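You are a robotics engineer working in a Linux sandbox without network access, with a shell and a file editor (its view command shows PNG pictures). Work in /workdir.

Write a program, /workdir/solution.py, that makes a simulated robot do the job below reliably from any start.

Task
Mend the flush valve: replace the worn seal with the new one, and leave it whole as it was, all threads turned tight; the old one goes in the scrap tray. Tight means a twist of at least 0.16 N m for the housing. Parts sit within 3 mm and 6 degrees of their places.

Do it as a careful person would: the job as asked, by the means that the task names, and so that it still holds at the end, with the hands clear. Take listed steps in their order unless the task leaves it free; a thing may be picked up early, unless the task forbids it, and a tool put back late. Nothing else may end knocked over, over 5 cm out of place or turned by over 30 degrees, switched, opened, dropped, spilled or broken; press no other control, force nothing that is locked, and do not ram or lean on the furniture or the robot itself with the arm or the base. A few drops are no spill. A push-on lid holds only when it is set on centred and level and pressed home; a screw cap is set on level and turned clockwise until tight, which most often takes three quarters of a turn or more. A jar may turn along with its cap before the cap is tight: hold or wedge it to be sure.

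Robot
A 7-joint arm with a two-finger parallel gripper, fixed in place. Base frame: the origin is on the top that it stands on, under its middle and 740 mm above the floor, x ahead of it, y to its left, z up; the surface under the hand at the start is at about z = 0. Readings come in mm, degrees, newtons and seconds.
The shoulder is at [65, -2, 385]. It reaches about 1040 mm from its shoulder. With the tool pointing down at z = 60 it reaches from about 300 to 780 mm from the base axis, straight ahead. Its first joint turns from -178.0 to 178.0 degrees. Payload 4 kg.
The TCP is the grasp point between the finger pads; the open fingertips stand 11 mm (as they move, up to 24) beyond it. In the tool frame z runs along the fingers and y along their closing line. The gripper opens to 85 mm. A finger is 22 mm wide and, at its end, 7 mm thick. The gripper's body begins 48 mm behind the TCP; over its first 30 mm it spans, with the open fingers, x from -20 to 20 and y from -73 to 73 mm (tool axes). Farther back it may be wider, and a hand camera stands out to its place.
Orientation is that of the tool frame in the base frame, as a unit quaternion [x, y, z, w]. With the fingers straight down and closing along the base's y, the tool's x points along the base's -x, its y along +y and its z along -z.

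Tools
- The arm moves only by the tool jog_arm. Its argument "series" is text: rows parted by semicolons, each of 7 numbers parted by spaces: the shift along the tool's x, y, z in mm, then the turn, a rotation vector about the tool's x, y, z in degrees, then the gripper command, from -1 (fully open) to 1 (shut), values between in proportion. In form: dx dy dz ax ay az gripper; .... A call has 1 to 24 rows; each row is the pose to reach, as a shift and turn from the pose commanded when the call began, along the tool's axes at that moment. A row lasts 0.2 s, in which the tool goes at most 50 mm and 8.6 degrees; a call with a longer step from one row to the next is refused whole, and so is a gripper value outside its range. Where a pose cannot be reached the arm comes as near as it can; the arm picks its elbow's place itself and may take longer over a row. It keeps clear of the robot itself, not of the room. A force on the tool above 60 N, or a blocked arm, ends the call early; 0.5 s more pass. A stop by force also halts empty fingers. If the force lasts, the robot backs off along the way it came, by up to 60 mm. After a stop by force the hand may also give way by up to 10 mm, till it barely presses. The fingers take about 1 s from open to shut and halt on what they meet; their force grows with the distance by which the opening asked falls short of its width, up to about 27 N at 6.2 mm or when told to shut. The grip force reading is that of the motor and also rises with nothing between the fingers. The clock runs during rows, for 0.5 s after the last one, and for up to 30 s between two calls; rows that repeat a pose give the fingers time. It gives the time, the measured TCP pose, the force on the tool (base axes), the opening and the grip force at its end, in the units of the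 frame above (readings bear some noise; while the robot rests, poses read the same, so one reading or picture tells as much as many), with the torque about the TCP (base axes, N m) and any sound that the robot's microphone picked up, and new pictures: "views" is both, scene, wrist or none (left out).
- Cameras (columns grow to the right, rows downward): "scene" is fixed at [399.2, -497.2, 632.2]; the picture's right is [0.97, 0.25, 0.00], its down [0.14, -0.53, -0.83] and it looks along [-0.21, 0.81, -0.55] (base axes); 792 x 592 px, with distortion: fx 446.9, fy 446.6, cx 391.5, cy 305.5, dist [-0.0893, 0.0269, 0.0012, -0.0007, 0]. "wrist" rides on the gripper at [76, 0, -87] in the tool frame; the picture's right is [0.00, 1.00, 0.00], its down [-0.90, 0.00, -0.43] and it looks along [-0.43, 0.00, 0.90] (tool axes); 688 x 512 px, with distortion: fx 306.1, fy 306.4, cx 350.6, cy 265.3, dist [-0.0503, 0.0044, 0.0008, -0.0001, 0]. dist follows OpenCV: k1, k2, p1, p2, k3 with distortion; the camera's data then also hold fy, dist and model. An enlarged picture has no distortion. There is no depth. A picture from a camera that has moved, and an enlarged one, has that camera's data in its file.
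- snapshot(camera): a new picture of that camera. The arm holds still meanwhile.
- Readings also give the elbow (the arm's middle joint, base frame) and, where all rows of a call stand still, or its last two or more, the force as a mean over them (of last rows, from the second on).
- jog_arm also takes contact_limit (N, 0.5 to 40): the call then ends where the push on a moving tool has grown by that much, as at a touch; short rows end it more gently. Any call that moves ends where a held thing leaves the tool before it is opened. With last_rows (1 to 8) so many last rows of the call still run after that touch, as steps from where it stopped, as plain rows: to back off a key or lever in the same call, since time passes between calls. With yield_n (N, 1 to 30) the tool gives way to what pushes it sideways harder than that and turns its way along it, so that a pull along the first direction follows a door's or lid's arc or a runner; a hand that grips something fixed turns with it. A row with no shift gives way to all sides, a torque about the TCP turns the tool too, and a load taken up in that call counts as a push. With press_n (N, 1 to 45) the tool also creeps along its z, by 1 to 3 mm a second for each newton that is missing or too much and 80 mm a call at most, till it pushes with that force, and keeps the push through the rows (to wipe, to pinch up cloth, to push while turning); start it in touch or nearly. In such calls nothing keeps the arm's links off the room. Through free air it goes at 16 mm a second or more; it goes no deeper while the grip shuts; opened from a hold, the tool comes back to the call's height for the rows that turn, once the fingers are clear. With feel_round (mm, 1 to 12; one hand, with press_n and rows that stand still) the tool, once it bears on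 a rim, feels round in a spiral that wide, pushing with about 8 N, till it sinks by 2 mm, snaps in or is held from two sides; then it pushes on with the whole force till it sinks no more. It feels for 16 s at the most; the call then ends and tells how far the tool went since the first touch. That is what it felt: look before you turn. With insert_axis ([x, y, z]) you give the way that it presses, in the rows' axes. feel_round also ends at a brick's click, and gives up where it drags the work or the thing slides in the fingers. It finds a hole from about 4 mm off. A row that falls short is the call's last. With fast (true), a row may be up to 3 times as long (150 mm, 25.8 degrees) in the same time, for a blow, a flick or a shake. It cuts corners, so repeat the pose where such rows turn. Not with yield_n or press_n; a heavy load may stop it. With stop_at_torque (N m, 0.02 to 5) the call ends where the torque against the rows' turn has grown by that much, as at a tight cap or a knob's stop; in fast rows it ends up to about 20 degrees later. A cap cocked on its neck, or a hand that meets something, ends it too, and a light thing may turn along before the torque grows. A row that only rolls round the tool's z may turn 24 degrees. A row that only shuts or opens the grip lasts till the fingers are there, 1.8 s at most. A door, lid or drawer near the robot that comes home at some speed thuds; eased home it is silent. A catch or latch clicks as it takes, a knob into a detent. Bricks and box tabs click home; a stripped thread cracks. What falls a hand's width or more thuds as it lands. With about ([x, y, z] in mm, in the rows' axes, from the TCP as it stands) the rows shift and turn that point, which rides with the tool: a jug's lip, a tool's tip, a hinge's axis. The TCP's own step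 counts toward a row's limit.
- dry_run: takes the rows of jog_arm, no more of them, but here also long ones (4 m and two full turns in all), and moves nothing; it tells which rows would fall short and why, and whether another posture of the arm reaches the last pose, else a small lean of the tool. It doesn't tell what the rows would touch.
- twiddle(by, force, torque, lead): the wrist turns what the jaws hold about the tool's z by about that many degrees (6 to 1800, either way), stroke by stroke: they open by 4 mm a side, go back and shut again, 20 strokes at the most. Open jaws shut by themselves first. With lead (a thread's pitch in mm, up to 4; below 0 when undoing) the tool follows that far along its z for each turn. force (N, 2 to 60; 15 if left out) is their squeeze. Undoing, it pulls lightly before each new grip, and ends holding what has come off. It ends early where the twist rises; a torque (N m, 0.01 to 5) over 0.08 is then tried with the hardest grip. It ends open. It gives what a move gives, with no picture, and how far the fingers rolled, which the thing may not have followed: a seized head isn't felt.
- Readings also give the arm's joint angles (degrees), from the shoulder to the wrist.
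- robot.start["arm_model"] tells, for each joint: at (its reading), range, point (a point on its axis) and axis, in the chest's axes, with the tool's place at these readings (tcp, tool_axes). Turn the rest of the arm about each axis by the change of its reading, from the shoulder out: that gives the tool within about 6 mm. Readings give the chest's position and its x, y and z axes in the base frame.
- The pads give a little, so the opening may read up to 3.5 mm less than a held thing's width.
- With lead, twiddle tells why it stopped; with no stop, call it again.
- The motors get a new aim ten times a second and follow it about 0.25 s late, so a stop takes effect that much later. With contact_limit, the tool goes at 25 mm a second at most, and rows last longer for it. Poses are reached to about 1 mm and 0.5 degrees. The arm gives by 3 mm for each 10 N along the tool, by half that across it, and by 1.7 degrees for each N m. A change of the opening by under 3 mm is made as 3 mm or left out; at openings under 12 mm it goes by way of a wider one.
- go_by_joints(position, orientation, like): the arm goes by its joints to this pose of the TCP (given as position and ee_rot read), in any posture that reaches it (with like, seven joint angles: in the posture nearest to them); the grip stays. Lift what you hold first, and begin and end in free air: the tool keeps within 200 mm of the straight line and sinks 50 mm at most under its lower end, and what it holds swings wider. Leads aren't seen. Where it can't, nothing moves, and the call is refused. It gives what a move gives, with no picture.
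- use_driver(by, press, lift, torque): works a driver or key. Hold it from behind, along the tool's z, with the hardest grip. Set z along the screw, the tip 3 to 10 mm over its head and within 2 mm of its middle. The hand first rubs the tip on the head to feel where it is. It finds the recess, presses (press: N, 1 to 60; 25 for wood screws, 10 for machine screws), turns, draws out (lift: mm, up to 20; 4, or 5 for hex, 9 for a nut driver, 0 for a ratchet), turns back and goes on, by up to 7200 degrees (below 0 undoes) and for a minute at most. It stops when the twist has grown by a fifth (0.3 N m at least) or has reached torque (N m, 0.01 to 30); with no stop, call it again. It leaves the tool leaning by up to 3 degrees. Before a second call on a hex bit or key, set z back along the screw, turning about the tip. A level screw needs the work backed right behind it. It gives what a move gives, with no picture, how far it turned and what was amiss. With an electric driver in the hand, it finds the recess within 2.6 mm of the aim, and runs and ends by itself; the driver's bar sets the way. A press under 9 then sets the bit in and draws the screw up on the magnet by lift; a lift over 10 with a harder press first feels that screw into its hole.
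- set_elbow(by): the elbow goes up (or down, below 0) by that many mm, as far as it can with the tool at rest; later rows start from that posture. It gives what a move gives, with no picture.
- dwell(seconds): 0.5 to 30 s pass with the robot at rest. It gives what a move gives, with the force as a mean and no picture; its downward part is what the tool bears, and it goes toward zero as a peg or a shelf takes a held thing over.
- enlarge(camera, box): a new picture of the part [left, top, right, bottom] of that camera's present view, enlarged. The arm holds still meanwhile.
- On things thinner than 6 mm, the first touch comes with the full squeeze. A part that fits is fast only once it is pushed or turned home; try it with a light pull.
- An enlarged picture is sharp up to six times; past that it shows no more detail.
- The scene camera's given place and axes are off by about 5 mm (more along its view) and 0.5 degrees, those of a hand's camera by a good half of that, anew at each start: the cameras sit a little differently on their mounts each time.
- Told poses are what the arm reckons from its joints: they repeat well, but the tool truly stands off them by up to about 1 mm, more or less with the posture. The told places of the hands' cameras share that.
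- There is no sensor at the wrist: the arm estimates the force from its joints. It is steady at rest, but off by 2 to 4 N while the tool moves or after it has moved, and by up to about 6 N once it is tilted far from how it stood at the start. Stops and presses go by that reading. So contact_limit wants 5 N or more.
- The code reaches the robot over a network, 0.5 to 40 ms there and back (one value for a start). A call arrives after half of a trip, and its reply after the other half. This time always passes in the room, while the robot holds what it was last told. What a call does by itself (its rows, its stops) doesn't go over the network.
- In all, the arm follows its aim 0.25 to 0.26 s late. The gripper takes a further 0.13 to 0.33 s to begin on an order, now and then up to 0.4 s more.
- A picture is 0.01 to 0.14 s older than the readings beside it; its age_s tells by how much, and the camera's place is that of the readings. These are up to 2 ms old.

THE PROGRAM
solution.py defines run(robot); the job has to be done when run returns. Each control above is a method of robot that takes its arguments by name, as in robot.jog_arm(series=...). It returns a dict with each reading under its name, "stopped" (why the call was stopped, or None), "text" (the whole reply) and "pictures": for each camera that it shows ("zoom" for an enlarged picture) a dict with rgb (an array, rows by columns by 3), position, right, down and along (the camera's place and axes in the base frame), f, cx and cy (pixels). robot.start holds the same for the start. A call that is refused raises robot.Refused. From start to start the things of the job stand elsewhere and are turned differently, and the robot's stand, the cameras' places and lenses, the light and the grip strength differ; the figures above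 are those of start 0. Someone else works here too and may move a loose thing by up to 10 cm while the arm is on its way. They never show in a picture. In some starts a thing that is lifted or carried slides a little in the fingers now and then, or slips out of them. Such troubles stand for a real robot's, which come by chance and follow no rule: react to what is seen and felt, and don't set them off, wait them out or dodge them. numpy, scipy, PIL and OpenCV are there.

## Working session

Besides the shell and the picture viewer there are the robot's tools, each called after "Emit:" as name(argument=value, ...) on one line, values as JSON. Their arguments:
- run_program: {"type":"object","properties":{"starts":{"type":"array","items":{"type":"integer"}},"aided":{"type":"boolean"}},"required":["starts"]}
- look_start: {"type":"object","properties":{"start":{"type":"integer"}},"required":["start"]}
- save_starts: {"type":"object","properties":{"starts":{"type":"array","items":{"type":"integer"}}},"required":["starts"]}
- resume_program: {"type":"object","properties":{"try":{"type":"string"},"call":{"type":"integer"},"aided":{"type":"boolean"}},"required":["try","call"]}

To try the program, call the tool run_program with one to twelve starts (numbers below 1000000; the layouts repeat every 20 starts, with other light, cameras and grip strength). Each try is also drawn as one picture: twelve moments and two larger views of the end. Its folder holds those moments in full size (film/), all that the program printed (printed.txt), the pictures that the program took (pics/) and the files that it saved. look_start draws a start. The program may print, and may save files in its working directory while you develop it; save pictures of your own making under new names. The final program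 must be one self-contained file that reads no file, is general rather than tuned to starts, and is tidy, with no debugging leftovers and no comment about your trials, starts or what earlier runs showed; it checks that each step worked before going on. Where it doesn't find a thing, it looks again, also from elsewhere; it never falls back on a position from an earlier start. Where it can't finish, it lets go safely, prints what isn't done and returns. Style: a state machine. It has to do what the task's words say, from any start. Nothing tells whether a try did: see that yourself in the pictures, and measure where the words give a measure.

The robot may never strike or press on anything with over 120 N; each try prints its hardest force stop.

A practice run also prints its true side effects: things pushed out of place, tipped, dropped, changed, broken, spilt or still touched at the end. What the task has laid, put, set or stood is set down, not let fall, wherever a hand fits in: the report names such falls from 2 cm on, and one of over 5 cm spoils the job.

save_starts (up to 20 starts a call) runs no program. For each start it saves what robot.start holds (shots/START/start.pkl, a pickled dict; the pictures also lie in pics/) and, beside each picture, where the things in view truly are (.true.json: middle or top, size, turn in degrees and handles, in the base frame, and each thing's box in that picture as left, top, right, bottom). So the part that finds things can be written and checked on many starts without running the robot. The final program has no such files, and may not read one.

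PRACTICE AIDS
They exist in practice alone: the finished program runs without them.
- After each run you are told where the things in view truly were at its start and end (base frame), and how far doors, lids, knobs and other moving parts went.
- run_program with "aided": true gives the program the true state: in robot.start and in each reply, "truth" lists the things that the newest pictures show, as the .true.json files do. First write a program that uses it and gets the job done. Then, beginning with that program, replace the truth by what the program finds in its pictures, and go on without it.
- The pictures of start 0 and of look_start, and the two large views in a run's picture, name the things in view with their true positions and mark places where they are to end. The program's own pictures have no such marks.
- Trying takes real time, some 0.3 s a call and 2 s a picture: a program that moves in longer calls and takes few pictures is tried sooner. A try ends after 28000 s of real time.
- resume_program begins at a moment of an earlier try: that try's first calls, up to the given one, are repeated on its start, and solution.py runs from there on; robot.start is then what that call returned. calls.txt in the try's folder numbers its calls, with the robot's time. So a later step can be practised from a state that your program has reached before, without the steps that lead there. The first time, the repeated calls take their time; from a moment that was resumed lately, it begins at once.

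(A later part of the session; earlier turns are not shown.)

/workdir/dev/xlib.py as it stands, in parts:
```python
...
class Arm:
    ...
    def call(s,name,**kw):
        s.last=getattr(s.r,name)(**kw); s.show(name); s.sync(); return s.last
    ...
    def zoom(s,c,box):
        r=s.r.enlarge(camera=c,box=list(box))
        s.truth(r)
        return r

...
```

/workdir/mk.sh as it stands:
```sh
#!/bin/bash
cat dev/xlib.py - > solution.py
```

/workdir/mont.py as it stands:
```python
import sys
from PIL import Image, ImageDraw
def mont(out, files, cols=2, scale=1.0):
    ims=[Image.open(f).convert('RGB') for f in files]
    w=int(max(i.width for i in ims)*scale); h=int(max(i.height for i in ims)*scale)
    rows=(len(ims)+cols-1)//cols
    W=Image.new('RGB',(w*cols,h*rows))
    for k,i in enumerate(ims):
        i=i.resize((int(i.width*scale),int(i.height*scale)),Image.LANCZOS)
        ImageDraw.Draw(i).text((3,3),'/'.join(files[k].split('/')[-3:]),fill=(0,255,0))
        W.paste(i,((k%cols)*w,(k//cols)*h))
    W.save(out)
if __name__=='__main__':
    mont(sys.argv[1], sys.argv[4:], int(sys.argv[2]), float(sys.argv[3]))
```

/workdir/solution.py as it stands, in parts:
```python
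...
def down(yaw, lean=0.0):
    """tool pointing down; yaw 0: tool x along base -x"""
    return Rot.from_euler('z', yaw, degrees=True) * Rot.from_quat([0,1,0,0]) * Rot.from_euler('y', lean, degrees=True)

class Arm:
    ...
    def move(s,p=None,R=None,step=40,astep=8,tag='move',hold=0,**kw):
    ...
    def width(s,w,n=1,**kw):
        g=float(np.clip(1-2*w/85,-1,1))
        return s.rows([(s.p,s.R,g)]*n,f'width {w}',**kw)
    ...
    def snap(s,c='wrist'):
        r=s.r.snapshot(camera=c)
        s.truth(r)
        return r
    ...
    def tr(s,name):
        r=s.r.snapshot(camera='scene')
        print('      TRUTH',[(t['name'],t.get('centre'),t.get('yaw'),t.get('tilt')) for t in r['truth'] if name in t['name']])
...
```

Emit:
resume_program(try="007_start0", call=130, aided=true)

```text
start 0: the program ran to its end; ended at 223 s after 52 calls; force stops 0; side effects: none; picture: runs/008_start0/film.png
truly, at the start (base frame, mm): new seal middle [538.0, 97.0, 7.0], turned -89.0 degrees; piston middle [400.0, 105.0, 115.0], turned 0.0 degrees; overflow sleeve middle [400.0, 105.0, 174.0], turned 0.0 degrees; housing middle [400.0, 105.0, 90.0], turned 0.0 degrees; worn seal middle [400.0, 105.0, 49.0], turned 0.0 degrees; scrap top [648.0, 123.0, 4.0], turned 166.0 degrees
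truly, at the end (base frame, mm): new seal middle [400.0, 104.0, 49.0], turned -89.0 degrees; piston middle [410.0, 240.0, 69.0], turned -6.0 degrees; blue float middle [409.0, 240.0, 57.0], turned -2.0 degrees; green float middle [409.0, 240.0, 80.0], turned -2.0 degrees; overflow sleeve middle [400.0, -80.0, 25.0], turned 0.0 degrees; housing middle [521.0, -50.0, 60.0], turned -90.0 degrees; worn seal middle [648.0, 122.0, 11.0], turned 0.0 degrees; scrap top [649.0, 123.0, 4.0], turned 166.0 degrees; scrap tray middle [649.0, 123.0, 13.0], turned 166.0 degrees; leaflet middle [573.0, 423.0, 133.0], turned 11.0 degrees
 gf=0.0 stop=
      TRUTH [('new seal', [400.0, 104.0, 49.0], -89.0, 0)]
[move] t=206.3 p=[401.8, 104.7, 111.5] err=[-0.2 -0.3  0.5] rerr=[ 0.    0.   -0.11] F=[-0.9, 0.5, 0.2] T=[-0.22, -0.28, -0.14] w=18.4 gf=0.0 stop=
      TRUTH [('new seal', [400.0, 104.0, 49.0], -89.0, 0)]
offset [3, 0]
[move] t=207.5 p=[403.0, 105.0, 111.3] err=[0.  0.  0.3] rerr=[0. 0. 0.] F=[-1.6, 0.9, -0.2] T=[-0.11, -0.4, -0.15] w=18.4 gf=0.1 stop=
[move] t=209.2 p=[402.3, 105.2, 79.9] err=[-0.7  0.2 -0.1] rerr=[ 0.    0.11 -0.  ] F=[-0.7, 1.3, -0.1] T=[-0.24, -0.14, 0.07] w=18.4 gf=0.1 stop=
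      TRUTH [('new seal', [400.0, 104.0, 49.0], -89.0, 0)]
[move] t=210.4 p=[402.9, 104.9, 111.8] err=[-0.1 -0.1  0.8] rerr=[ 0.    0.   -0.11] F=[0.0, 0.3, 0.8] T=[-0.06, 0.0, -0.08] w=18.4 gf=0.2 stop=
      TRUTH [('new seal', [400.0, 104.0, 49.0], -89.0, 0)]
offset [4, 0]
[move] t=211.6 p=[403.8, 105.2, 111.8] err=[-0.2  0.2  0.8] rerr=[0. 0. 0.] F=[0.2, 0.5, 0.0] T=[-0.14, 0.03, -0.11] w=18.4 gf=0.0 stop=
[move] t=213.3 p=[403.5, 105.3, 80.8] err=[-0.5  0.3  0.8] rerr=[ 0.    0.11 -0.  ] F=[-0.7, 0.2, 1.5] T=[-0.16, -0.15, -0.11] w=18.4 gf=0.0 stop=
      TRUTH [('new seal', [400.0, 104.0, 49.0], -89.0, 0)]
[move] t=214.5 p=[403.7, 104.7, 111.5] err=[-0.3 -0.3  0.5] rerr=[0. 0. 0.] F=[1.1, 0.9, 0.4] T=[-0.35, 0.17, -0.11] w=18.4 gf=0.1 stop=
      TRUTH [('new seal', [400.0, 104.0, 49.0], -89.0, 0)]
offset [0, 2]
[move] t=215.7 p=[399.8, 107.0, 111.2] err=[-0.2  0.   0.2] rerr=[0. 0. 0.] F=[-0.1, 0.4, 1.8] T=[0.0, 0.08, -0.07] w=18.4 gf=0.1 stop=
[move] t=217.4 p=[399.4, 107.1, 80.6] err=[-0.6  0.1  0.6] rerr=[ 0.    0.11 -0.  ] F=[-0.2, -0.5, 0.1] T=[0.07, -0.12, -0.03] w=18.4 gf=0.0 stop=
      TRUTH [('new seal', [400.0, 104.0, 49.0], -89.0, 0)]
[move] t=218.6 p=[400.1, 107.3, 111.9] err=[0.1 0.3 0.9] rerr=[0. 0. 0.] F=[-0.4, 0.4, -0.7] T=[-0.18, -0.09, -0.12] w=18.4 gf=0.0 stop=
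      TRUTH [('new seal', [400.0, 104.0, 49.0], -89.0, 0)]
offset [0, 3]
[move] t=219.8 p=[399.7, 108.1, 111.8] err=[-0.3  0.1  0.8] rerr=[0. 0. 0.] F=[-0.6, 0.2, -0.1] T=[0.0, -0.05, -0.06] w=18.4 gf=0.3 stop=
[move] t=221.5 p=[399.2, 108.1, 80.7] err=[-0.8  0.1  0.7] rerr=[ 0.    0.11 -0.  ] F=[-0.7, -0.2, -0.4] T=[-0.03, -0.25, 0.03] w=18.4 gf=0.0 stop=
      TRUTH [('new seal', [400.0, 104.0, 49.0], -89.0, 0)]
[move] t=222.7 p=[399.8, 107.9, 111.8] err=[-0.2 -0.1  0.8] rerr=[0. 0. 0.] F=[0.5, -0.6, 1.0] T=[0.18, -0.14, 0.01] w=18.4 gf=0.1 stop=
      TRUTH [('new seal', [400.0, 104.0, 49.0], -89.0, 0)]
```

```bash
cd /workdir; cat runs/008_start0/printed.txt | grep -v -e truth | sed -e 's/T=\[[^]]*\]//' -e 's/rerr=\[[^]]*\]//' | cut -c1-160
```

```text
[move] t=179.5 p=[400.0, 104.7, 111.0] err=[0.  0.2 0. ]  F=[-0.5, 0.3, -0.5]  w=14.4 gf=26.7 stop=
[move] t=180.9 p=[399.3, 104.3, 97.5] err=[-0.7 -0.2 29.5]  F=[0.2, -0.1, 0.7]  w=14.8 gf=26.6 stop=stopped in row 1: the force on the tool changed by as much a
      TRUTH [('new seal', [399.0, 105.0, 75.0], -90.0, 0)]
[move] t=182.1 p=[400.2, 104.7, 111.4] err=[0.2 0.2 0.4]  F=[-0.9, 1.6, -1.3]  w=14.8 gf=26.7 stop=
      TRUTH [('new seal', [400.0, 105.0, 88.0], -90.0, 0)]
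[move] t=184.2 p=[538.1, 97.2, 111.7] err=[0.1 0.2 0.7]  F=[-0.8, 0.7, -0.2]  w=14.8 gf=26.7 stop=
[move] t=185.9 p=[537.9, 97.2, 30.0] err=[-0.1  0.2  0.5]  F=[-0.9, 1.3, -0.4]  w=14.4 gf=26.8 stop=
[width 36] t=187.2 p=[537.9, 97.2, 30.0] err=[-0.1  0.2  0.5]  F=[-0.8, 1.4, -0.2]  w=36.4 gf=0.1 stop=
[width 24] t=188.4 p=[537.9, 97.2, 30.0] err=[-0.1  0.2  0.5]  F=[-0.8, 1.4, -0.3]  w=24.5 gf=0.0 stop=
[width 21] t=189.6 p=[537.9, 97.2, 30.0] err=[-0.1  0.2  0.5]  F=[-1.0, 1.2, -0.4]  w=21.6 gf=0.0 stop=
[width 18] t=190.8 p=[537.9, 97.2, 30.1] err=[-0.1  0.2  0.6]  F=[-1.0, 1.3, -0.3]  w=18.7 gf=0.3 stop=
[move] t=192.1 p=[537.6, 96.8, 111.5] err=[-0.4 -0.2  0.5]  F=[0.8, 1.0, -0.4]  w=18.7 gf=0.9 stop=
      TRUTH [('new seal', [538.0, 97.0, 88.0], -90.0, 0)]
[move] t=193.9 p=[399.4, 104.9, 111.6] err=[-0.6 -0.1  0.6]  F=[0.7, -1.1, -0.5]  w=18.7 gf=0.7 stop=
      TRUTH [('new seal', [399.0, 105.0, 88.0], -90.0, 0)]
offset [0, 0]
[move] t=195.1 p=[399.5, 105.0, 111.5] err=[-0.5  0.   0.5]  F=[0.6, -1.1, -0.4]  w=18.7 gf=0.1 stop=
[move] t=197.0 p=[399.5, 104.7, 80.4] err=[-0.5 -0.3  0.4]  F=[-1.7, 0.7, 0.1]  w=18.7 gf=0.7 stop=
      TRUTH [('new seal', [399.0, 105.0, 57.0], -90.0, 0)]
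[move] t=198.1 p=[399.9, 104.8, 111.8] err=[-0.1 -0.2  0.8]  F=[-0.2, 0.6, 0.0]  w=18.4 gf=0.1 stop=
      TRUTH [('new seal', [400.0, 104.0, 49.0], -89.0, 0)]
offset [1, 0]
[move] t=199.3 p=[400.7, 105.1, 111.5] err=[-0.3  0.1  0.5]  F=[0.0, -0.3, 0.1]  w=18.4 gf=0.0 stop=
[move] t=201.1 p=[400.5, 105.1, 80.4] err=[-0.5  0.1  0.4]  F=[1.3, 0.3, 0.4]  w=18.4 gf=0.0 stop=
      TRUTH [('new seal', [400.0, 104.0, 49.0], -89.0, 0)]
[move] t=202.2 p=[401.0, 104.6, 111.8] err=[ 0.  -0.4  0.8]  F=[-1.0, 0.2, 0.8]  w=18.4 gf=0.1 stop=
      TRUTH [('new seal', [400.0, 104.0, 49.0], -89.0, 0)]
offset [2, 0]
[move] t=203.4 p=[401.7, 104.9, 111.5] err=[-0.3 -0.1  0.5]  F=[0.0, 0.5, -0.4]  w=18.4 gf=0.0 stop=
[move] t=205.1 p=[401.9, 105.3, 80.2] err=[-0.1  0.3  0.2]  F=[0.3, 0.7, 1.3]  w=18.4 gf=0.0 stop=
      TRUTH [('new seal', [400.0, 104.0, 49.0], -89.0, 0)]
[move] t=206.3 p=[401.8, 104.7, 111.5] err=[-0.2 -0.3  0.5]  F=[-0.9, 0.5, 0.2]  w=18.4 gf=0.0 stop=
      TRUTH [('new seal', [400.0, 104.0, 49.0], -89.0, 0)]
offset [3, 0]
[move] t=207.5 p=[403.0, 105.0, 111.3] err=[0.  0.  0.3]  F=[-1.6, 0.9, -0.2]  w=18.4 gf=0.1 stop=
[move] t=209.2 p=[402.3, 105.2, 79.9] err=[-0.7  0.2 -0.1]  F=[-0.7, 1.3, -0.1]  w=18.4 gf=0.1 stop=
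      TRUTH [('new seal', [400.0, 104.0, 49.0], -89.0, 0)]
[move] t=210.4 p=[402.9, 104.9, 111.8] err=[-0.1 -0.1  0.8]  F=[0.0, 0.3, 0.8]  w=18.4 gf=0.2 stop=
      TRUTH [('new seal', [400.0, 104.0, 49.0], -89.0, 0)]
offset [4, 0]
[move] t=211.6 p=[403.8, 105.2, 111.8] err=[-0.2  0.2  0.8]  F=[0.2, 0.5, 0.0]  w=18.4 gf=0.0 stop=
[move] t=213.3 p=[403.5, 105.3, 80.8] err=[-0.5  0.3  0.8]  F=[-0.7, 0.2, 1.5]  w=18.4 gf=0.0 stop=
      TRUTH [('new seal', [400.0, 104.0, 49.0], -89.0, 0)]
[move] t=214.5 p=[403.7, 104.7, 111.5] err=[-0.3 -0.3  0.5]  F=[1.1, 0.9, 0.4]  w=18.4 gf=0.1 stop=
      TRUTH [('new seal', [400.0, 104.0, 49.0], -89.0, 0)]
offset [0, 2]
[move] t=215.7 p=[399.8, 107.0, 111.2] err=[-0.2  0.   0.2]  F=[-0.1, 0.4, 1.8]  w=18.4 gf=0.1 stop=
[move] t=217.4 p=[399.4, 107.1, 80.6] err=[-0.6  0.1  0.6]  F=[-0.2, -0.5, 0.1]  w=18.4 gf=0.0 stop=
      TRUTH [('new seal', [400.0, 104.0, 49.0], -89.0, 0)]
[move] t=218.6 p=[400.1, 107.3, 111.9] err=[0.1 0.3 0.9]  F=[-0.4, 0.4, -0.7]  w=18.4 gf=0.0 stop=
      TRUTH [('new seal', [400.0, 104.0, 49.0], -89.0, 0)]
offset [0, 3]
[move] t=219.8 p=[399.7, 108.1, 111.8] err=[-0.3  0.1  0.8]  F=[-0.6, 0.2, -0.1]  w=18.4 gf=0.3 stop=
[move] t=221.5 p=[399.2, 108.1, 80.7] err=[-0.8  0.1  0.7]  F=[-0.7, -0.2, -0.4]  w=18.4 gf=0.0 stop=
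      TRUTH [('new seal', [400.0, 104.0, 49.0], -89.0, 0)]
[move] t=222.7 p=[399.8, 107.9, 111.8] err=[-0.2 -0.1  0.8]  F=[0.5, -0.6, 1.0]  w=18.4 gf=0.1 stop=
      TRUTH [('new seal', [400.0, 104.0, 49.0], -89.0, 0)]
```

```bash
cd /workdir; tail -1 runs/008_start0/calls.txt; cat > pr.sh <<'EOF'
#!/bin/bash
d=${1:-$(ls -d runs/* | sort | tail -1)}
cat $d/printed.txt | grep -v -e truth | sed -e 's/T=\[[^]]*\]//' -e 's/rerr=\[[^]]*\]//' -e 's/ err=\[[^]]*\]//' | cut -c1-${2:-150}
EOF
chmod +x pr.sh; ./mk.sh <<'EOF'
def run(robot):
    a=Arm(robot,1)
    V=np.array([400,105,0.])
    P=np.array([410,240,0.])
    a.width(45)
    a.move(V+[0,0,200],down(0)); a.move(P+[0,0,200]); a.move(P+[0,0,122],step=15,hold=2); a.width(0)
    a.move(P+[0,0,230]); a.move(V+[0,0,230],hold=2); a.snap()
    import builtins
    for d in ([0,0],[1,0],[2,0],[3,0],[4,0],[0,2],[0,3],[0,4],[0,0]):
        print('offset',d)
        a.move(V+[*d,205],down(0),hold=2)
        a.move(V+[*d,164],contact_limit=6); a.tr('piston')
    a.width(45); a.move(V+[0,0,230]); a.tr('')
EOF
python3 - <<'EOF'
s=open('/workdir/solution.py').read()
print(len(s))
EOF
```

```text
182 222.7 s snapshot
3472
```

Emit:
resume_program(try="008_start0", call=182, aided=true)

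```text
start 0: the program ran to its end; ended at 268 s after 38 calls; force stops 0; side effects: none; picture: runs/009_start0/film.png
truly, at the start (base frame, mm): new seal middle [538.0, 97.0, 7.0], turned -89.0 degrees; piston middle [400.0, 105.0, 115.0], turned 0.0 degrees; overflow sleeve middle [400.0, 105.0, 174.0], turned 0.0 degrees; housing middle [400.0, 105.0, 90.0], turned 0.0 degrees; worn seal middle [400.0, 105.0, 49.0], turned 0.0 degrees; scrap top [648.0, 123.0, 4.0], turned 166.0 degrees
truly, at the end (base frame, mm): new seal middle [400.0, 105.0, 49.0], turned -89.0 degrees; piston middle [399.0, 105.0, 115.0], turned -7.0 degrees; blue float middle [400.0, 105.0, 103.0], turned -3.0 degrees; green float middle [400.0, 105.0, 126.0], turned -3.0 degrees; overflow sleeve middle [400.0, -80.0, 25.0], turned 0.0 degrees; housing middle [521.0, -50.0, 60.0], turned -90.0 degrees; worn seal middle [648.0, 122.0, 11.0], turned 0.0 degrees; scrap top [649.0, 123.0, 4.0], turned 166.0 degrees; scrap tray middle [649.0, 123.0, 13.0], turned 166.0 degrees; leaflet middle [573.0, 423.0, 133.0], turned 11.0 degrees
, [402.0, 105.0, 115.0], -6.0, 1)]
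offset [0, 2]
[move] t=253.8 p=[400.6, 107.2, 204.5] err=[ 0.6  0.2 -0.5] rerr=[ 0.11 -0.69 -0.23] F=[0.7, -0.8, -1.3] T=[0.01, 0.01, -0.2] w=21.6 gf=26.8 stop=
[move] t=256.1 p=[400.9, 106.2, 168.1] err=[ 0.9 -0.8  4.1] rerr=[-0.46 -0.8  -0.11] F=[-1.5, -0.3, 1.7] T=[-0.17, -0.4, -0.01] w=21.6 gf=27.4 stop=stopped in row 2: the force on the tool changed by as much a
      TRUTH [('piston', [400.0, 106.0, 115.0], -7.0, 0)]
offset [0, 3]
[move] t=257.3 p=[400.1, 108.5, 204.6] err=[ 0.1  0.5 -0.4] rerr=[ 0.57  0.23 -0.11] F=[0.9, -0.1, -0.9] T=[0.0, 0.18, -0.17] w=21.6 gf=26.5 stop=
[move] t=259.1 p=[399.8, 108.3, 182.2] err=[-0.2  0.3 18.2] rerr=[ 0.57  0.23 -0.11] F=[0.6, -0.7, 0.6] T=[-0.01, 0.14, -0.07] w=21.6 gf=27.3 stop=stopped in row 2: the force on the tool changed by as much a
      TRUTH [('piston', [398.0, 109.0, 129.0], -7.0, 1)]
offset [0, 4]
[move] t=260.3 p=[400.4, 109.6, 204.9] err=[ 0.4  0.6 -0.1] rerr=[ 0.11 -0.   -0.11] F=[-0.5, -0.1, -1.4] T=[-0.09, -0.14, -0.15] w=21.6 gf=26.2 stop=
[move] t=262.1 p=[400.2, 109.2, 182.1] err=[ 0.2  0.2 18.1] rerr=[ 0.11  0.11 -0.11] F=[-0.7, 0.1, -0.2] T=[-0.14, 0.01, -0.12] w=21.6 gf=26.9 stop=stopped in row 2: the force on the tool changed by as much a
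      TRUTH [('piston', [398.0, 110.0, 129.0], -7.0, 1)]
offset [0, 0]
[move] t=263.3 p=[399.9, 105.0, 204.8] err=[-0.1  0.  -0.2] rerr=[ 0.11 -0.   -0.11] F=[-0.5, 0.0, -0.1] T=[-0.09, -0.09, -0.15] w=21.6 gf=27.4 stop=
[move] t=265.7 p=[400.5, 104.9, 168.0] err=[ 0.5 -0.1  4. ] rerr=[-0.   -0.11 -0.11] F=[0.5, -0.9, -0.4] T=[-0.11, 0.01, 0.04] w=21.6 gf=26.8 stop=stopped in row 2: the force on the tool changed by as much a
      TRUTH [('piston', [399.0, 105.0, 115.0], -7.0, 0)]
[width 45] t=267.1 p=[400.5, 105.0, 167.9] err=[ 0.   0.1 -0.1] rerr=[0. 0. 0.] F=[0.0, -0.8, -0.5] T=[-0.1, 0.07, 0.04] w=44.6 gf=0.2 stop=
[move] t=268.0 p=[399.8, 105.7, 230.8] err=[-0.2  0.7  0.8] rerr=[-0.   -0.11  0.  ] F=[1.9, -0.4, -0.3] T=[0.13, 0.09, -0.26] w=44.6 gf=0.0 stop=
      TRUTH [('new seal', [400.0, 105.0, 49.0], -89.0, 0), ('piston', [399.0, 105.0, 115.0], -7.0, 0), ('blue float', [400.0, 105.0, 103.0], -3.0, 0), ('green float', [400.0, 105.0, 126.0], -3.0, 0), ('overflow sleeve', [400.0, -80.0, 25.0], 0.0, 0), ('housing', [521.0, -50.0, 60.0], -90.0, 0), ('worn seal', [648.0, 122.0, 11.0], 0.0, 0), ('scrap', None, 166.0, None), ('scrap tray', [649.0, 123.0, 13.0], 166.0, 0), ('leaflet', [573.0, 423.0, 133.0], 11.0, 0)]
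```

```bash
cd /workdir; ./pr.sh | tail -42 | grep -v "205\.\|204\."; tail -1 runs/009_start0/calls.txt
```

```text
[width 0] t=231.2 p=[410.8, 239.1, 122.3]  F=[1.3, -0.3, -0.3]  w=22.0 gf=26.8 stop=
[move] t=232.5 p=[410.3, 239.0, 229.9]  F=[-0.2, -0.3, -1.7]  w=22.0 gf=27.1 stop=
[move] t=235.0 p=[400.5, 104.0, 230.1]  F=[0.2, 0.6, -1.0]  w=22.0 gf=27.4 stop=
offset [0, 0]
[move] t=238.5 p=[400.7, 104.3, 168.1]  F=[-1.2, 1.0, 1.7]  w=21.6 gf=26.6 stop=stopped in row 2: the force on the tool changed by as much a
      TRUTH [('piston', [400.0, 105.0, 115.0], -6.0, 0)]
offset [1, 0]
[move] t=242.0 p=[401.0, 105.6, 168.0]  F=[-0.2, -0.7, 1.5]  w=21.6 gf=27.0 stop=stopped in row 2: the force on the tool changed by as much a
      TRUTH [('piston', [400.0, 106.0, 115.0], -6.0, 0)]
offset [2, 0]
[move] t=245.6 p=[401.7, 105.0, 168.1]  F=[0.1, 0.9, 0.7]  w=21.6 gf=26.5 stop=stopped in row 2: the force on the tool changed by as much a
      TRUTH [('piston', [401.0, 105.0, 115.0], -6.0, 0)]
offset [3, 0]
[move] t=249.1 p=[402.5, 105.0, 168.0]  F=[-1.3, -0.9, 1.7]  w=21.6 gf=26.6 stop=stopped in row 2: the force on the tool changed by as much a
      TRUTH [('piston', [401.0, 105.0, 115.0], -7.0, 0)]
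offset [4, 0]
[move] t=252.6 p=[403.6, 105.1, 168.5]  F=[-0.8, -0.9, 2.4]  w=21.6 gf=26.3 stop=stopped in row 2: the force on the tool changed by as much a
      TRUTH [('piston', [402.0, 105.0, 115.0], -6.0, 1)]
offset [0, 2]
[move] t=256.1 p=[400.9, 106.2, 168.1]  F=[-1.5, -0.3, 1.7]  w=21.6 gf=27.4 stop=stopped in row 2: the force on the tool changed by as much a
      TRUTH [('piston', [400.0, 106.0, 115.0], -7.0, 0)]
offset [0, 3]
[move] t=259.1 p=[399.8, 108.3, 182.2]  F=[0.6, -0.7, 0.6]  w=21.6 gf=27.3 stop=stopped in row 2: the force on the tool changed by as much a
      TRUTH [('piston', [398.0, 109.0, 129.0], -7.0, 1)]
offset [0, 4]
[move] t=262.1 p=[400.2, 109.2, 182.1]  F=[-0.7, 0.1, -0.2]  w=21.6 gf=26.9 stop=stopped in row 2: the force on the tool changed by as much a
      TRUTH [('piston', [398.0, 110.0, 129.0], -7.0, 1)]
offset [0, 0]
[move] t=265.7 p=[400.5, 104.9, 168.0]  F=[0.5, -0.9, -0.4]  w=21.6 gf=26.8 stop=stopped in row 2: the force on the tool changed by as much a
      TRUTH [('piston', [399.0, 105.0, 115.0], -7.0, 0)]
[width 45] t=267.1 p=[400.5, 105.0, 167.9]  F=[0.0, -0.8, -0.5]  w=44.6 gf=0.2 stop=
[move] t=268.0 p=[399.8, 105.7, 230.8]  F=[1.9, -0.4, -0.3]  w=44.6 gf=0.0 stop=
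      TRUTH [('new seal', [400.0, 105.0, 49.0], -89.0, 0), ('piston', [399.0, 105.0, 115.0], -7.0, 0), ('blue float', [400.0, 105.0, 103.0], -3.0, 0),
220 268.0 s snapshot
```

```bash
cd /workdir; ./mk.sh <<'EOF'
def run(robot):
    a=Arm(robot,1)
    V=np.array([400,105,0.])
    P=np.array([520.9,-49.8,0.])
    a.width(85)
    a.move(P+[0,0,230],down(0)); a.move(P+[0,0,112],step=15,hold=2); a.width(0)
    a.move(P+[0,0,320]); a.move(V+[0,0,320],hold=2); a.snap()
    for d in ([0,0],[2,0],[3,0],[4,0],[5,0],[0,2],[0,3],[0,4],[0,0]):
        print('offset',d)
        a.move(V+[*d,305],down(0),hold=2)
        a.move(V+[*d,140],contact_limit=6); a.tr('housing')
    a.zoom('scene',[430,320,540,440])
    for k in range(4):
        r=a.call('twiddle',by=360,force=25,lead=4,torque=0.25)
        print({k:v for k,v in r.items() if k not in('text','pictures','truth')})
        a.tr('housing')
        if r['stopped']: break
    a.zoom('scene',[430,320,540,440])
EOF
```

```text
(no output)
```

Emit:
resume_program(try="009_start0", call=220, aided=true)

```text
start 0: the program ran to its end; ended at 435 s after 44 calls; force stops 3, the hardest at 60 N; side effects: none; picture: runs/010_start0/film.png
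truly, at the start (base frame, mm): new seal middle [538.0, 97.0, 7.0], turned -89.0 degrees; piston middle [400.0, 105.0, 115.0], turned 0.0 degrees; overflow sleeve middle [400.0, 105.0, 174.0], turned 0.0 degrees; housing middle [400.0, 105.0, 90.0], turned 0.0 degrees; worn seal middle [400.0, 105.0, 49.0], turned 0.0 degrees; scrap top [648.0, 123.0, 4.0], turned 166.0 degrees
truly, at the end (base frame, mm): new seal middle [400.0, 105.0, 49.0], turned -121.0 degrees; piston middle [400.0, 105.0, 115.0], turned -9.0 degrees; overflow sleeve middle [400.0, -80.0, 25.0], turned 0.0 degrees; housing middle [400.0, 105.0, 96.0], turned -104.0 degrees; worn seal middle [648.0, 122.0, 11.0], turned 0.0 degrees; scrap top [649.0, 123.0, 4.0], turned 166.0 degrees; scrap tray middle [649.0, 123.0, 13.0], turned 166.0 degrees; leaflet middle [573.0, 423.0, 133.0], turned 11.0 degrees
e_rot': [-0.001, 1.0, 0.001, -0.001], 'contact_force': [-0.3, 0.4, -1.3], 'mean force': [-0.34, 0.3, -1.2], 'wrist_torque': [-0.05, -0.25, -0.15], 'grip_width': 32.8, 'grip_force': 0.2, 'joint angles': [54.4, 35.8, 53.1, 123.0, -43.7, 42.7, -151.9], 'elbow': [212.2, 198.9, 723.2], 'chest position': [0.0, -0.0, 384.8], 'chest axes': [[1.0, 0.0, 0.0], [0.0, 1.0, 0.0], [0.0, 0.0, 1.0]], 'stops so far': '3, the hardest at 60 N', 'fingers rolled': 360.0, 'strokes': 3}
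      TRUTH [('housing', [400.0, 105.0, 96.0], -101.0, 0)]
[twiddle] t=403.5 p=[400.3, 104.0, 179.7] err=[ 1.4 -1.1  0.3] rerr=[0.11 0.   0.11] F=[0.8, 0.2, -1.7] T=[0.0, 0.0, -0.09] w=32.8 gf=0.0 stop=
      > stops so far: 3, the hardest at 60 N
      > fingers rolled: 360.0
      > strokes: 3
{'stopped': None, 'time': 403.5, 'position': [400.3, 104.0, 179.7], 'ee_rot': [-0.002, 1.0, 0.002, -0.001], 'contact_force': [0.8, 0.2, -1.7], 'mean force': [0.86, 0.17, -1.56], 'wrist_torque': [0.0, 0.0, -0.09], 'grip_width': 32.8, 'grip_force': 0.0, 'joint angles': [53.9, 35.8, 53.1, 122.9, -43.8, 42.9, -151.4], 'elbow': [214.0, 198.1, 723.0], 'chest position': [0.0, -0.0, 384.8], 'chest axes': [[1.0, 0.0, 0.0], [0.0, 1.0, 0.0], [0.0, 0.0, 1.0]], 'stops so far': '3, the hardest at 60 N', 'fingers rolled': 360.0, 'strokes': 3}
      TRUTH [('housing', [400.0, 105.0, 96.0], -101.0, 0)]
[twiddle] t=434.9 p=[400.4, 103.1, 179.6] err=[ 0.1 -0.9 -0.1] rerr=[ 0.34  0.23 -0.11] F=[-0.1, -0.1, -0.3] T=[-0.09, -0.28, -0.01] w=32.8 gf=0.1 stop=
      > stops so far: 3, the hardest at 60 N
      > fingers rolled: 360.0
      > strokes: 3
{'stopped': None, 'time': 434.9, 'position': [400.4, 103.1, 179.6], 'ee_rot': [-0.001, 1.0, 0.005, -0.003], 'contact_force': [-0.1, -0.1, -0.3], 'mean force': [-0.18, 0.44, -0.26], 'wrist_torque': [-0.09, -0.28, -0.01], 'grip_width': 32.8, 'grip_force': 0.1, 'joint angles': [53.3, 35.7, 52.7, 122.8, -43.9, 43.0, -151.0], 'elbow': [215.9, 195.1, 723.9], 'chest position': [0.0, -0.0, 384.8], 'chest axes': [[1.0, 0.0, 0.0], [0.0, 1.0, 0.0], [0.0, 0.0, 1.0]], 'stops so far': '3, the hardest at 60 N', 'fingers rolled': 360.0, 'strokes': 3}
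      TRUTH [('housing', [400.0, 105.0, 96.0], -104.0, 0)]
   truth new seal [400.0, 105.0, 49.0] -121.0 0 | piston [400.0, 105.0, 115.0] -9.0 0 | blue float [399.0, 105.0, 103.0] -6.0 0 | green float [399.0, 105.0, 126.0] -6.0 0 | overflow sleeve [400.0, -80.0, 25.0] 0.0 0 | housing [400.0, 105.0, 96.0] -104.0 0 | worn seal [648.0, 122.0, 11.0] 0.0 0
```

```bash
cd /workdir; ./pr.sh runs/010_start0 130 | tail -52 | grep -v "305\.\|304\."; tail -12 runs/010_start0/calls.txt
```

```text
      > stops so far: 3, the hardest at 60 N
[move] t=298.8 p=[405.0, 105.4, 270.9]  F=[0.7, 0.4, -0.9]  w=57.6 gf=24.8 stop=stopped in row 2: the force on the tool changed by
      > stops so far: 3, the hardest at 60 N
      TRUTH [('housing', [408.0, 106.0, 195.0], -87.0, 1)]
offset [0, 2]
      > stops so far: 3, the hardest at 60 N
      > stops so far: 3, the hardest at 60 N
      TRUTH [('housing', [399.0, 107.0, 128.0], -87.0, 4)]
offset [0, 3]
      > stops so far: 3, the hardest at 60 N
[move] t=311.4 p=[400.1, 108.1, 203.9]  F=[-0.1, -0.1, 1.6]  w=57.2 gf=24.4 stop=stopped in row 4: the force on the tool changed b
      > stops so far: 3, the hardest at 60 N
      TRUTH [('housing', [400.0, 108.0, 128.0], -87.0, 4)]
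offset [0, 4]
      > stops so far: 3, the hardest at 60 N
[move] t=318.0 p=[399.9, 108.7, 204.0]  F=[1.3, 1.1, 1.7]  w=57.2 gf=23.4 stop=stopped in row 4: the force on the tool changed by 
      > stops so far: 3, the hardest at 60 N
      TRUTH [('housing', [400.0, 109.0, 128.0], -87.0, 3)]
offset [0, 0]
      > stops so far: 3, the hardest at 60 N
[move] t=325.7 p=[398.8, 105.6, 176.2]  F=[-2.1, 1.0, 10.3]  w=49.3 gf=5.8 stop=stopped in row 5: the force on the tool changed by
      > stops so far: 3, the hardest at 60 N
      TRUTH [('housing', [400.0, 105.0, 96.0], -87.0, 0)]
[twiddle] t=348.3 p=[399.7, 104.3, 179.5]  F=[-0.8, 0.0, -1.8]  w=32.8 gf=0.0 stop=
      > stops so far: 3, the hardest at 60 N
      > fingers rolled: 360.0
      > strokes: 3
{'stopped': None, 'time': 348.3, 'position': [399.7, 104.3, 179.5], 'ee_rot': [1.0, 0.001, -0.002, 0.001], 'contact_force': [-0.8,
      TRUTH [('housing', [400.0, 105.0, 96.0], -101.0, 0)]
[twiddle] t=371.8 p=[398.9, 105.1, 179.4]  F=[-0.3, 0.4, -1.3]  w=32.8 gf=0.2 stop=
      > stops so far: 3, the hardest at 60 N
      > fingers rolled: 360.0
      > strokes: 3
{'stopped': None, 'time': 371.8, 'position': [398.9, 105.1, 179.4], 'ee_rot': [-0.001, 1.0, 0.001, -0.001], 'contact_force': [-0.3
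      TRUTH [('housing', [400.0, 105.0, 96.0], -101.0, 0)]
[twiddle] t=403.5 p=[400.3, 104.0, 179.7]  F=[0.8, 0.2, -1.7]  w=32.8 gf=0.0 stop=
      > stops so far: 3, the hardest at 60 N
      > fingers rolled: 360.0
      > strokes: 3
{'stopped': None, 'time': 403.5, 'position': [400.3, 104.0, 179.7], 'ee_rot': [-0.002, 1.0, 0.002, -0.001], 'contact_force': [0.8,
      TRUTH [('housing', [400.0, 105.0, 96.0], -101.0, 0)]
[twiddle] t=434.9 p=[400.4, 103.1, 179.6]  F=[-0.1, -0.1, -0.3]  w=32.8 gf=0.1 stop=
      > stops so far: 3, the hardest at 60 N
      > fingers rolled: 360.0
      > strokes: 3
{'stopped': None, 'time': 434.9, 'position': [400.4, 103.1, 179.6], 'ee_rot': [-0.001, 1.0, 0.005, -0.003], 'contact_force': [-0.1
      TRUTH [('housing', [400.0, 105.0, 96.0], -104.0, 0)]
253 325.7 s jog_arm
254 325.8 s snapshot
255 325.8 s enlarge
256 348.3 s twiddle
257 348.4 s snapshot
258 371.8 s twiddle
259 371.8 s snapshot
260 403.5 s twiddle
261 403.6 s snapshot
262 434.9 s twiddle
263 435.0 s snapshot
264 435.0 s enlarge
```

```bash
cd /workdir; ./pr.sh runs/010_start0 330 | head -32 | grep -v "stops so far"; python3 mont.py pics/m.png 3 0.6 $(ls runs/010_start0/pics/*.png | sed -n '2,7p')
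```

```text
[width 85] t=269.6 p=[399.8, 105.7, 229.6]  F=[0.3, 0.1, -0.8]  w=85.0 gf=0.1 stop=
[move] t=271.8 p=[521.3, -49.3, 230.3]  F=[0.6, 0.0, -0.2]  w=85.0 gf=0.1 stop=
[move] t=275.1 p=[521.0, -50.9, 112.0]  F=[0.2, 0.9, 0.9]  w=85.0 gf=0.0 stop=
[width 0] t=276.9 p=[520.8, -50.7, 111.8]  F=[0.0, 0.4, -0.9]  w=58.0 gf=26.4 stop=
[move] t=278.8 p=[522.0, -50.2, 319.8]  F=[-0.6, 0.3, -0.7]  w=58.0 gf=26.9 stop=
[move] t=280.7 p=[400.5, 104.7, 319.6]  F=[1.9, 0.0, -1.1]  w=58.0 gf=27.2 stop=
offset [0, 0]
[move] t=281.9 p=[400.4, 104.2, 303.9]  F=[0.8, 1.6, -0.2]  w=58.0 gf=26.3 stop=
[move] t=289.1 p=[399.9, 104.8, 148.2]  F=[0.1, -0.2, -0.5]  w=58.0 gf=25.9 stop=stopped in row 5: the force on the tool changed by as much a
      TRUTH [('housing', [400.0, 105.0, 96.0], -90.0, 0)]
offset [2, 0]
[move] t=290.0 p=[399.1, 104.8, 151.4]  F=[0.3, 2.0, 1.2]  w=58.0 gf=27.2 stop=stopped in row 2: the force on the tool passed its limit at 
[move] t=290.9 p=[399.1, 104.8, 151.4]  F=[0.6, 1.5, 1.5]  w=58.0 gf=26.6 stop=stopped in row 1: the force on the tool changed by as much a
      TRUTH [('housing', [400.0, 105.0, 96.0], -89.0, 0)]
offset [3, 0]
[move] t=291.9 p=[397.6, 104.9, 168.5]  F=[1.9, 1.4, 0.9]  w=58.0 gf=26.7 stop=stopped in row 3: the force on the tool passed its limit at 
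[move] t=292.9 p=[397.6, 104.9, 168.4]  F=[1.3, 1.0, 0.0]  w=58.0 gf=26.8 stop=stopped in row 1: the force on the tool changed by as much a
      TRUTH [('housing', [400.0, 105.0, 96.0], -87.0, 0)]
offset [4, 0]
[move] t=293.8 p=[396.8, 104.5, 171.4]  F=[0.7, 0.3, 1.7]  w=57.6 gf=25.3 stop=stopped in row 2: the force on the tool passed its limit at 
[move] t=294.8 p=[396.9, 104.7, 171.5]  F=[-0.3, -0.3, 1.1]  w=57.6 gf=25.4 stop=stopped in row 1: the force on the tool changed by as much a
      TRUTH [('housing', [400.0, 105.0, 96.0], -87.0, 0)]
offset [5, 0]
[move] t=296.5 p=[404.4, 105.5, 304.7]  F=[0.7, -1.5, -1.0]  w=57.6 gf=24.8 stop=
[move] t=298.8 p=[405.0, 105.4, 270.9]  F=[0.7, 0.4, -0.9]  w=57.6 gf=24.8 stop=stopped in row 2: the force on the tool changed by as much a
```

View /workdir/pics/m.png

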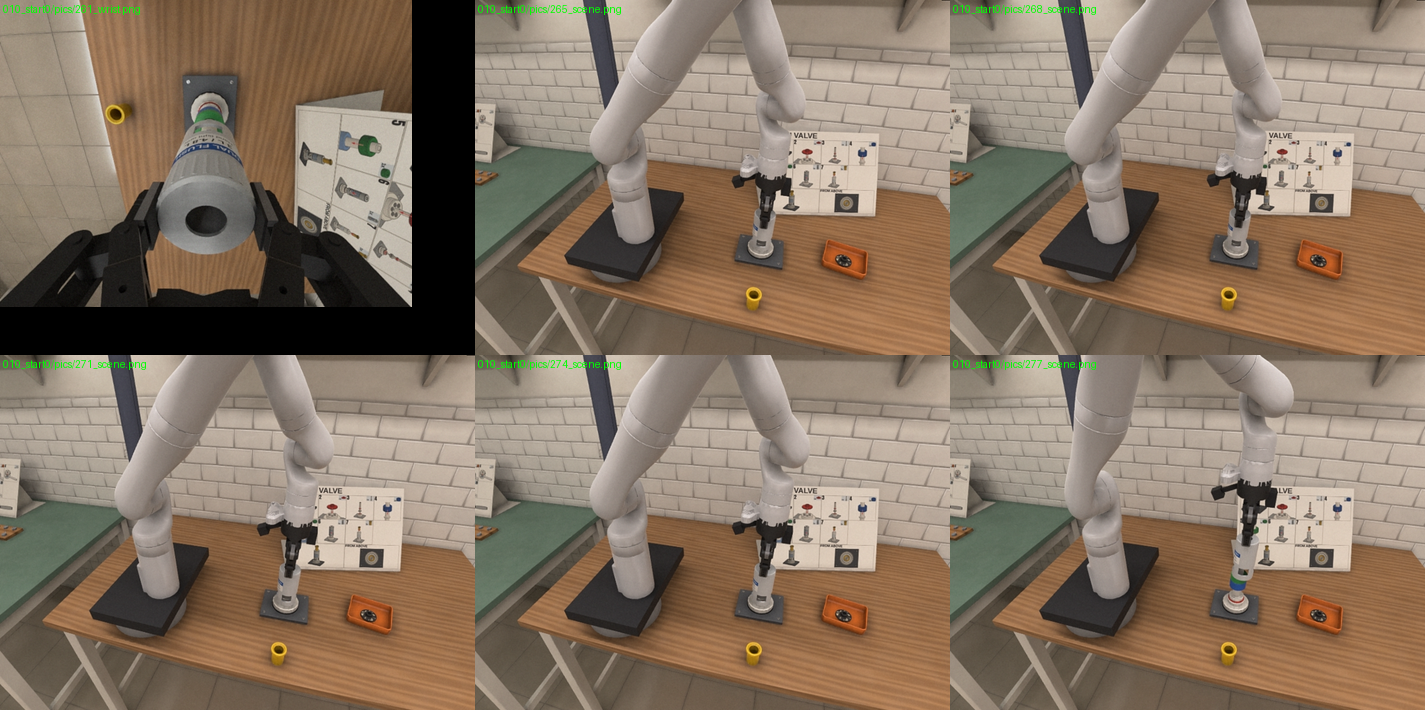

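```bash
cd /workdir; sed -n 221,230p runs/010_start0/calls.txt; ./mk.sh <<'EOF'
def run(robot):
    a=Arm(robot,1)
    V=np.array([400,105,0.])
    for d in ([2,0],[3,0],[4,0],[0,2],[0,3],[0,4],[-2,0],[-3,0]):
        print('offset',d)
        a.move(V+[*d,305],down(0),hold=2,step=15)
        a.move(V+[*d,160],contact_limit=6); a.tr('housing')
    a.move(V+[0,0,305],down(0),hold=2,step=15)
    a.move(V+[0,0,140],contact_limit=6); a.tr('housing')
    for k in range(4):
        r=a.call('twiddle',by=360,force=25,lead=4,torque=0.25)
        print({k:v for k,v in r.items() if k not in('text','pictures','truth')})
        a.tr('housing')
        if r['stopped']: break
    a.zoom('scene',[430,320,540,440])
EOF
```

```text
221 269.6 s jog_arm
222 271.8 s jog_arm
223 275.1 s jog_arm
224 276.9 s jog_arm
225 278.8 s jog_arm
226 280.7 s jog_arm
227 280.8 s snapshot
228 281.9 s jog_arm
229 289.1 s jog_arm
230 289.1 s snapshot
```

Emit:
resume_program(try="010_start0", call=227, aided=true)

```text
start 0: the program ran to its end; ended at 405 s after 32 calls; force stops 0; side effects: none; picture: runs/011_start0/film.png
truly, at the start (base frame, mm): new seal middle [538.0, 97.0, 7.0], turned -89.0 degrees; piston middle [400.0, 105.0, 115.0], turned 0.0 degrees; overflow sleeve middle [400.0, 105.0, 174.0], turned 0.0 degrees; housing middle [400.0, 105.0, 90.0], turned 0.0 degrees; worn seal middle [400.0, 105.0, 49.0], turned 0.0 degrees; scrap top [648.0, 123.0, 4.0], turned 166.0 degrees
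truly, at the end (base frame, mm): new seal middle [400.0, 105.0, 49.0], turned -89.0 degrees; piston middle [400.0, 105.0, 115.0], turned -8.0 degrees; green float middle [400.0, 105.0, 126.0], turned -4.0 degrees; overflow sleeve middle [400.0, -80.0, 25.0], turned 0.0 degrees; housing middle [400.0, 105.0, 90.0], turned 90.0 degrees; worn seal middle [648.0, 122.0, 11.0], turned 0.0 degrees; scrap top [649.0, 123.0, 4.0], turned 166.0 degrees; scrap tray middle [649.0, 123.0, 13.0], turned 166.0 degrees; leaflet middle [573.0, 423.0, 133.0], turned 11.0 degrees
p=[396.9, 104.6, 160.2] err=[-0.1 -0.4  0.2] rerr=[-0.11 -0.23 -0.11] F=[0.5, 0.4, 0.6] T=[-0.09, 0.07, 0.09] w=58.0 gf=26.7 stop=
      TRUTH [('housing', [397.0, 105.0, 103.0], -93.0, 0)]
[move] t=356.5 p=[399.9, 105.0, 305.3] err=[-0.1  0.   0.3] rerr=[-0.11 -0.11 -0.11] F=[-0.5, 1.2, -1.2] T=[-0.35, 0.03, -0.2] w=58.0 gf=27.4 stop=
[move] t=363.5 p=[399.8, 104.7, 152.5] err=[-0.2 -0.3 12.5] rerr=[-0.11 -0.11 -0.11] F=[0.4, -0.5, 0.6] T=[0.12, 0.04, -0.12] w=58.0 gf=26.9 stop=stopped in row 5: the force on the tool changed by as much a
      TRUTH [('housing', [400.0, 105.0, 96.0], -93.0, 0)]
[twiddle] t=387.2 p=[399.8, 104.7, 149.3] err=[ 0.   0.  -3.2] rerr=[   0.18   -0.18 -179.77] F=[0.5, 1.5, -0.2] T=[-0.15, -0.15, -0.02] w=72.0 gf=0.0 stop=
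      > fingers rolled: 360.0
      > strokes: 3
{'stopped': None, 'time': 387.2, 'position': [399.8, 104.7, 149.3], 'ee_rot': [1.0, 0.001, 0.0, 0.0], 'contact_force': [0.5, 1.5, -0.2], 'mean force': [0.48, 1.4, -0.08], 'wrist_torque': [-0.15, -0.15, -0.02], 'grip_width': 72.0, 'grip_force': 0.0, 'joint angles': [20.0, 31.6, 4.2, 123.1, -5.1, 25.4, -11.8], 'elbow': [269.0, 70.9, 743.0], 'chest position': [0.0, -0.0, 384.8], 'chest axes': [[1.0, 0.0, 0.0], [0.0, 1.0, 0.0], [0.0, 0.0, 1.0]], 'fingers rolled': 360.0, 'strokes': 3}
      TRUTH [('housing', [400.0, 105.0, 92.0], -93.0, 0)]
[twiddle] t=405.2 p=[400.0, 104.5, 147.7] err=[ 0.2 -0.2 -1.6] rerr=[  -0.     -0.   -119.03] F=[-0.3, 0.2, -1.1] T=[0.02, -0.09, -0.14] w=72.0 gf=0.2 stop=the twist at the wrist rose to the torque asked for
      > fingers rolled: 172.0
      > strokes: 3
{'stopped': 'the twist at the wrist rose to the torque asked for', 'time': 405.2, 'position': [400.0, 104.5, 147.7], 'ee_rot': [-0.508, 0.861, 0.0, 0.0], 'contact_force': [-0.3, 0.2, -1.1], 'mean force': [-0.49, 0.49, -1.25], 'wrist_torque': [0.02, -0.09, -0.14], 'grip_width': 72.0, 'grip_force': 0.2, 'joint angles': [43.0, 35.6, 36.3, 124.0, -40.0, 32.5, -95.7], 'elbow': [246.2, 164.1, 725.0], 'chest position': [0.0, -0.0, 384.8], 'chest axes': [[1.0, 0.0, 0.0], [0.0, 1.0, 0.0], [0.0, 0.0, 1.0]], 'fingers rolled': 172.0, 'strokes': 3}
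      TRUTH [('housing', [400.0, 105.0, 90.0], 90.0, 0)]
   truth new seal [400.0, 105.0, 49.0] -89.0 0 | piston [400.0, 105.0, 115.0] -8.0 0 | blue float [400.0, 105.0, 103.0] -4.0 0 | green float [400.0, 105.0, 126.0] -4.0 0 | overflow sleeve [400.0, -80.0, 25.0] 0.0 0 | housing [400.0, 105.0, 90.0] 90.0 0 | worn seal [648.0, 122.0, 11.0] 0.0 0
```

```bash
cd /workdir; ./pr.sh runs/011_start0 130 | tail -52 | grep -v "305\.\|304\."; tail -8 runs/011_start0/calls.txt
```

```text
offset [2, 0]
[move] t=288.2 p=[401.3, 104.0, 159.4]  F=[-0.4, 0.4, -0.5]  w=58.0 gf=26.2 stop=
      TRUTH [('housing', [402.0, 104.0, 107.0], -90.0, 0)]
offset [3, 0]
[move] t=297.5 p=[403.1, 104.6, 159.4]  F=[-1.6, 0.4, 1.0]  w=58.0 gf=26.5 stop=
      TRUTH [('housing', [403.0, 105.0, 107.0], -90.0, 0)]
offset [4, 0]
[move] t=307.1 p=[404.0, 104.4, 162.3]  F=[-0.5, 0.0, 2.5]  w=58.0 gf=26.6 stop=stopped in row 4: the force on the tool changed by
      TRUTH [('housing', [404.0, 104.0, 106.0], -93.0, 0)]
offset [0, 2]
[move] t=316.4 p=[400.5, 106.5, 160.0]  F=[0.7, 1.9, -0.7]  w=58.0 gf=26.4 stop=
      TRUTH [('housing', [401.0, 107.0, 103.0], -93.0, 0)]
offset [0, 3]
[move] t=325.6 p=[400.1, 107.7, 160.2]  F=[0.3, -0.3, -1.7]  w=58.0 gf=27.7 stop=
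      TRUTH [('housing', [400.0, 108.0, 103.0], -93.0, 0)]
offset [0, 4]
[move] t=334.9 p=[400.3, 108.3, 160.5]  F=[0.0, -0.4, 1.3]  w=58.0 gf=26.9 stop=
      TRUTH [('housing', [401.0, 108.0, 104.0], -93.0, 0)]
offset [-2, 0]
[move] t=344.2 p=[397.6, 105.1, 159.8]  F=[0.5, -0.3, -0.4]  w=58.0 gf=26.7 stop=
      TRUTH [('housing', [398.0, 105.0, 103.0], -93.0, 0)]
offset [-3, 0]
[move] t=353.5 p=[396.9, 104.6, 160.2]  F=[0.5, 0.4, 0.6]  w=58.0 gf=26.7 stop=
      TRUTH [('housing', [397.0, 105.0, 103.0], -93.0, 0)]
[move] t=363.5 p=[399.8, 104.7, 152.5]  F=[0.4, -0.5, 0.6]  w=58.0 gf=26.9 stop=stopped in row 5: the force on the tool changed by
      TRUTH [('housing', [400.0, 105.0, 96.0], -93.0, 0)]
[twiddle] t=387.2 p=[399.8, 104.7, 149.3]  F=[0.5, 1.5, -0.2]  w=72.0 gf=0.0 stop=
      > fingers rolled: 360.0
      > strokes: 3
{'stopped': None, 'time': 387.2, 'position': [399.8, 104.7, 149.3], 'ee_rot': [1.0, 0.001, 0.0, 0.0], 'contact_force': [0.5, 1.5, 
      TRUTH [('housing', [400.0, 105.0, 92.0], -93.0, 0)]
[twiddle] t=405.2 p=[400.0, 104.5, 147.7]  F=[-0.3, 0.2, -1.1]  w=72.0 gf=0.2 stop=the twist at the wrist rose to the torque asked
      > fingers rolled: 172.0
      > strokes: 3
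{'stopped': 'the twist at the wrist rose to the torque asked for', 'time': 405.2, 'position': [400.0, 104.5, 147.7], 'ee_rot': [-0
      TRUTH [('housing', [400.0, 105.0, 90.0], 90.0, 0)]
252 356.5 s jog_arm
253 363.5 s jog_arm
254 363.5 s snapshot
255 387.2 s twiddle
256 387.3 s snapshot
257 405.2 s twiddle
258 405.2 s snapshot
259 405.2 s enlarge
```

```bash
cd /workdir; ./mk.sh <<'EOF'
def run(robot):
    a=Arm(robot,1-2*72/85)
    V=np.array([400,105,0.])
    for t in (0.3,0.4,0.5,0.6,0.8,1.0,1.3,1.7,2.5):
        r=a.call('twiddle',by=40,force=25,lead=4,torque=t)
        print(t,{k:v for k,v in r.items() if k in('stopped','fingers rolled','sound','sounds')})
        a.tr('housing')
EOF
```

```text
(no output)
```

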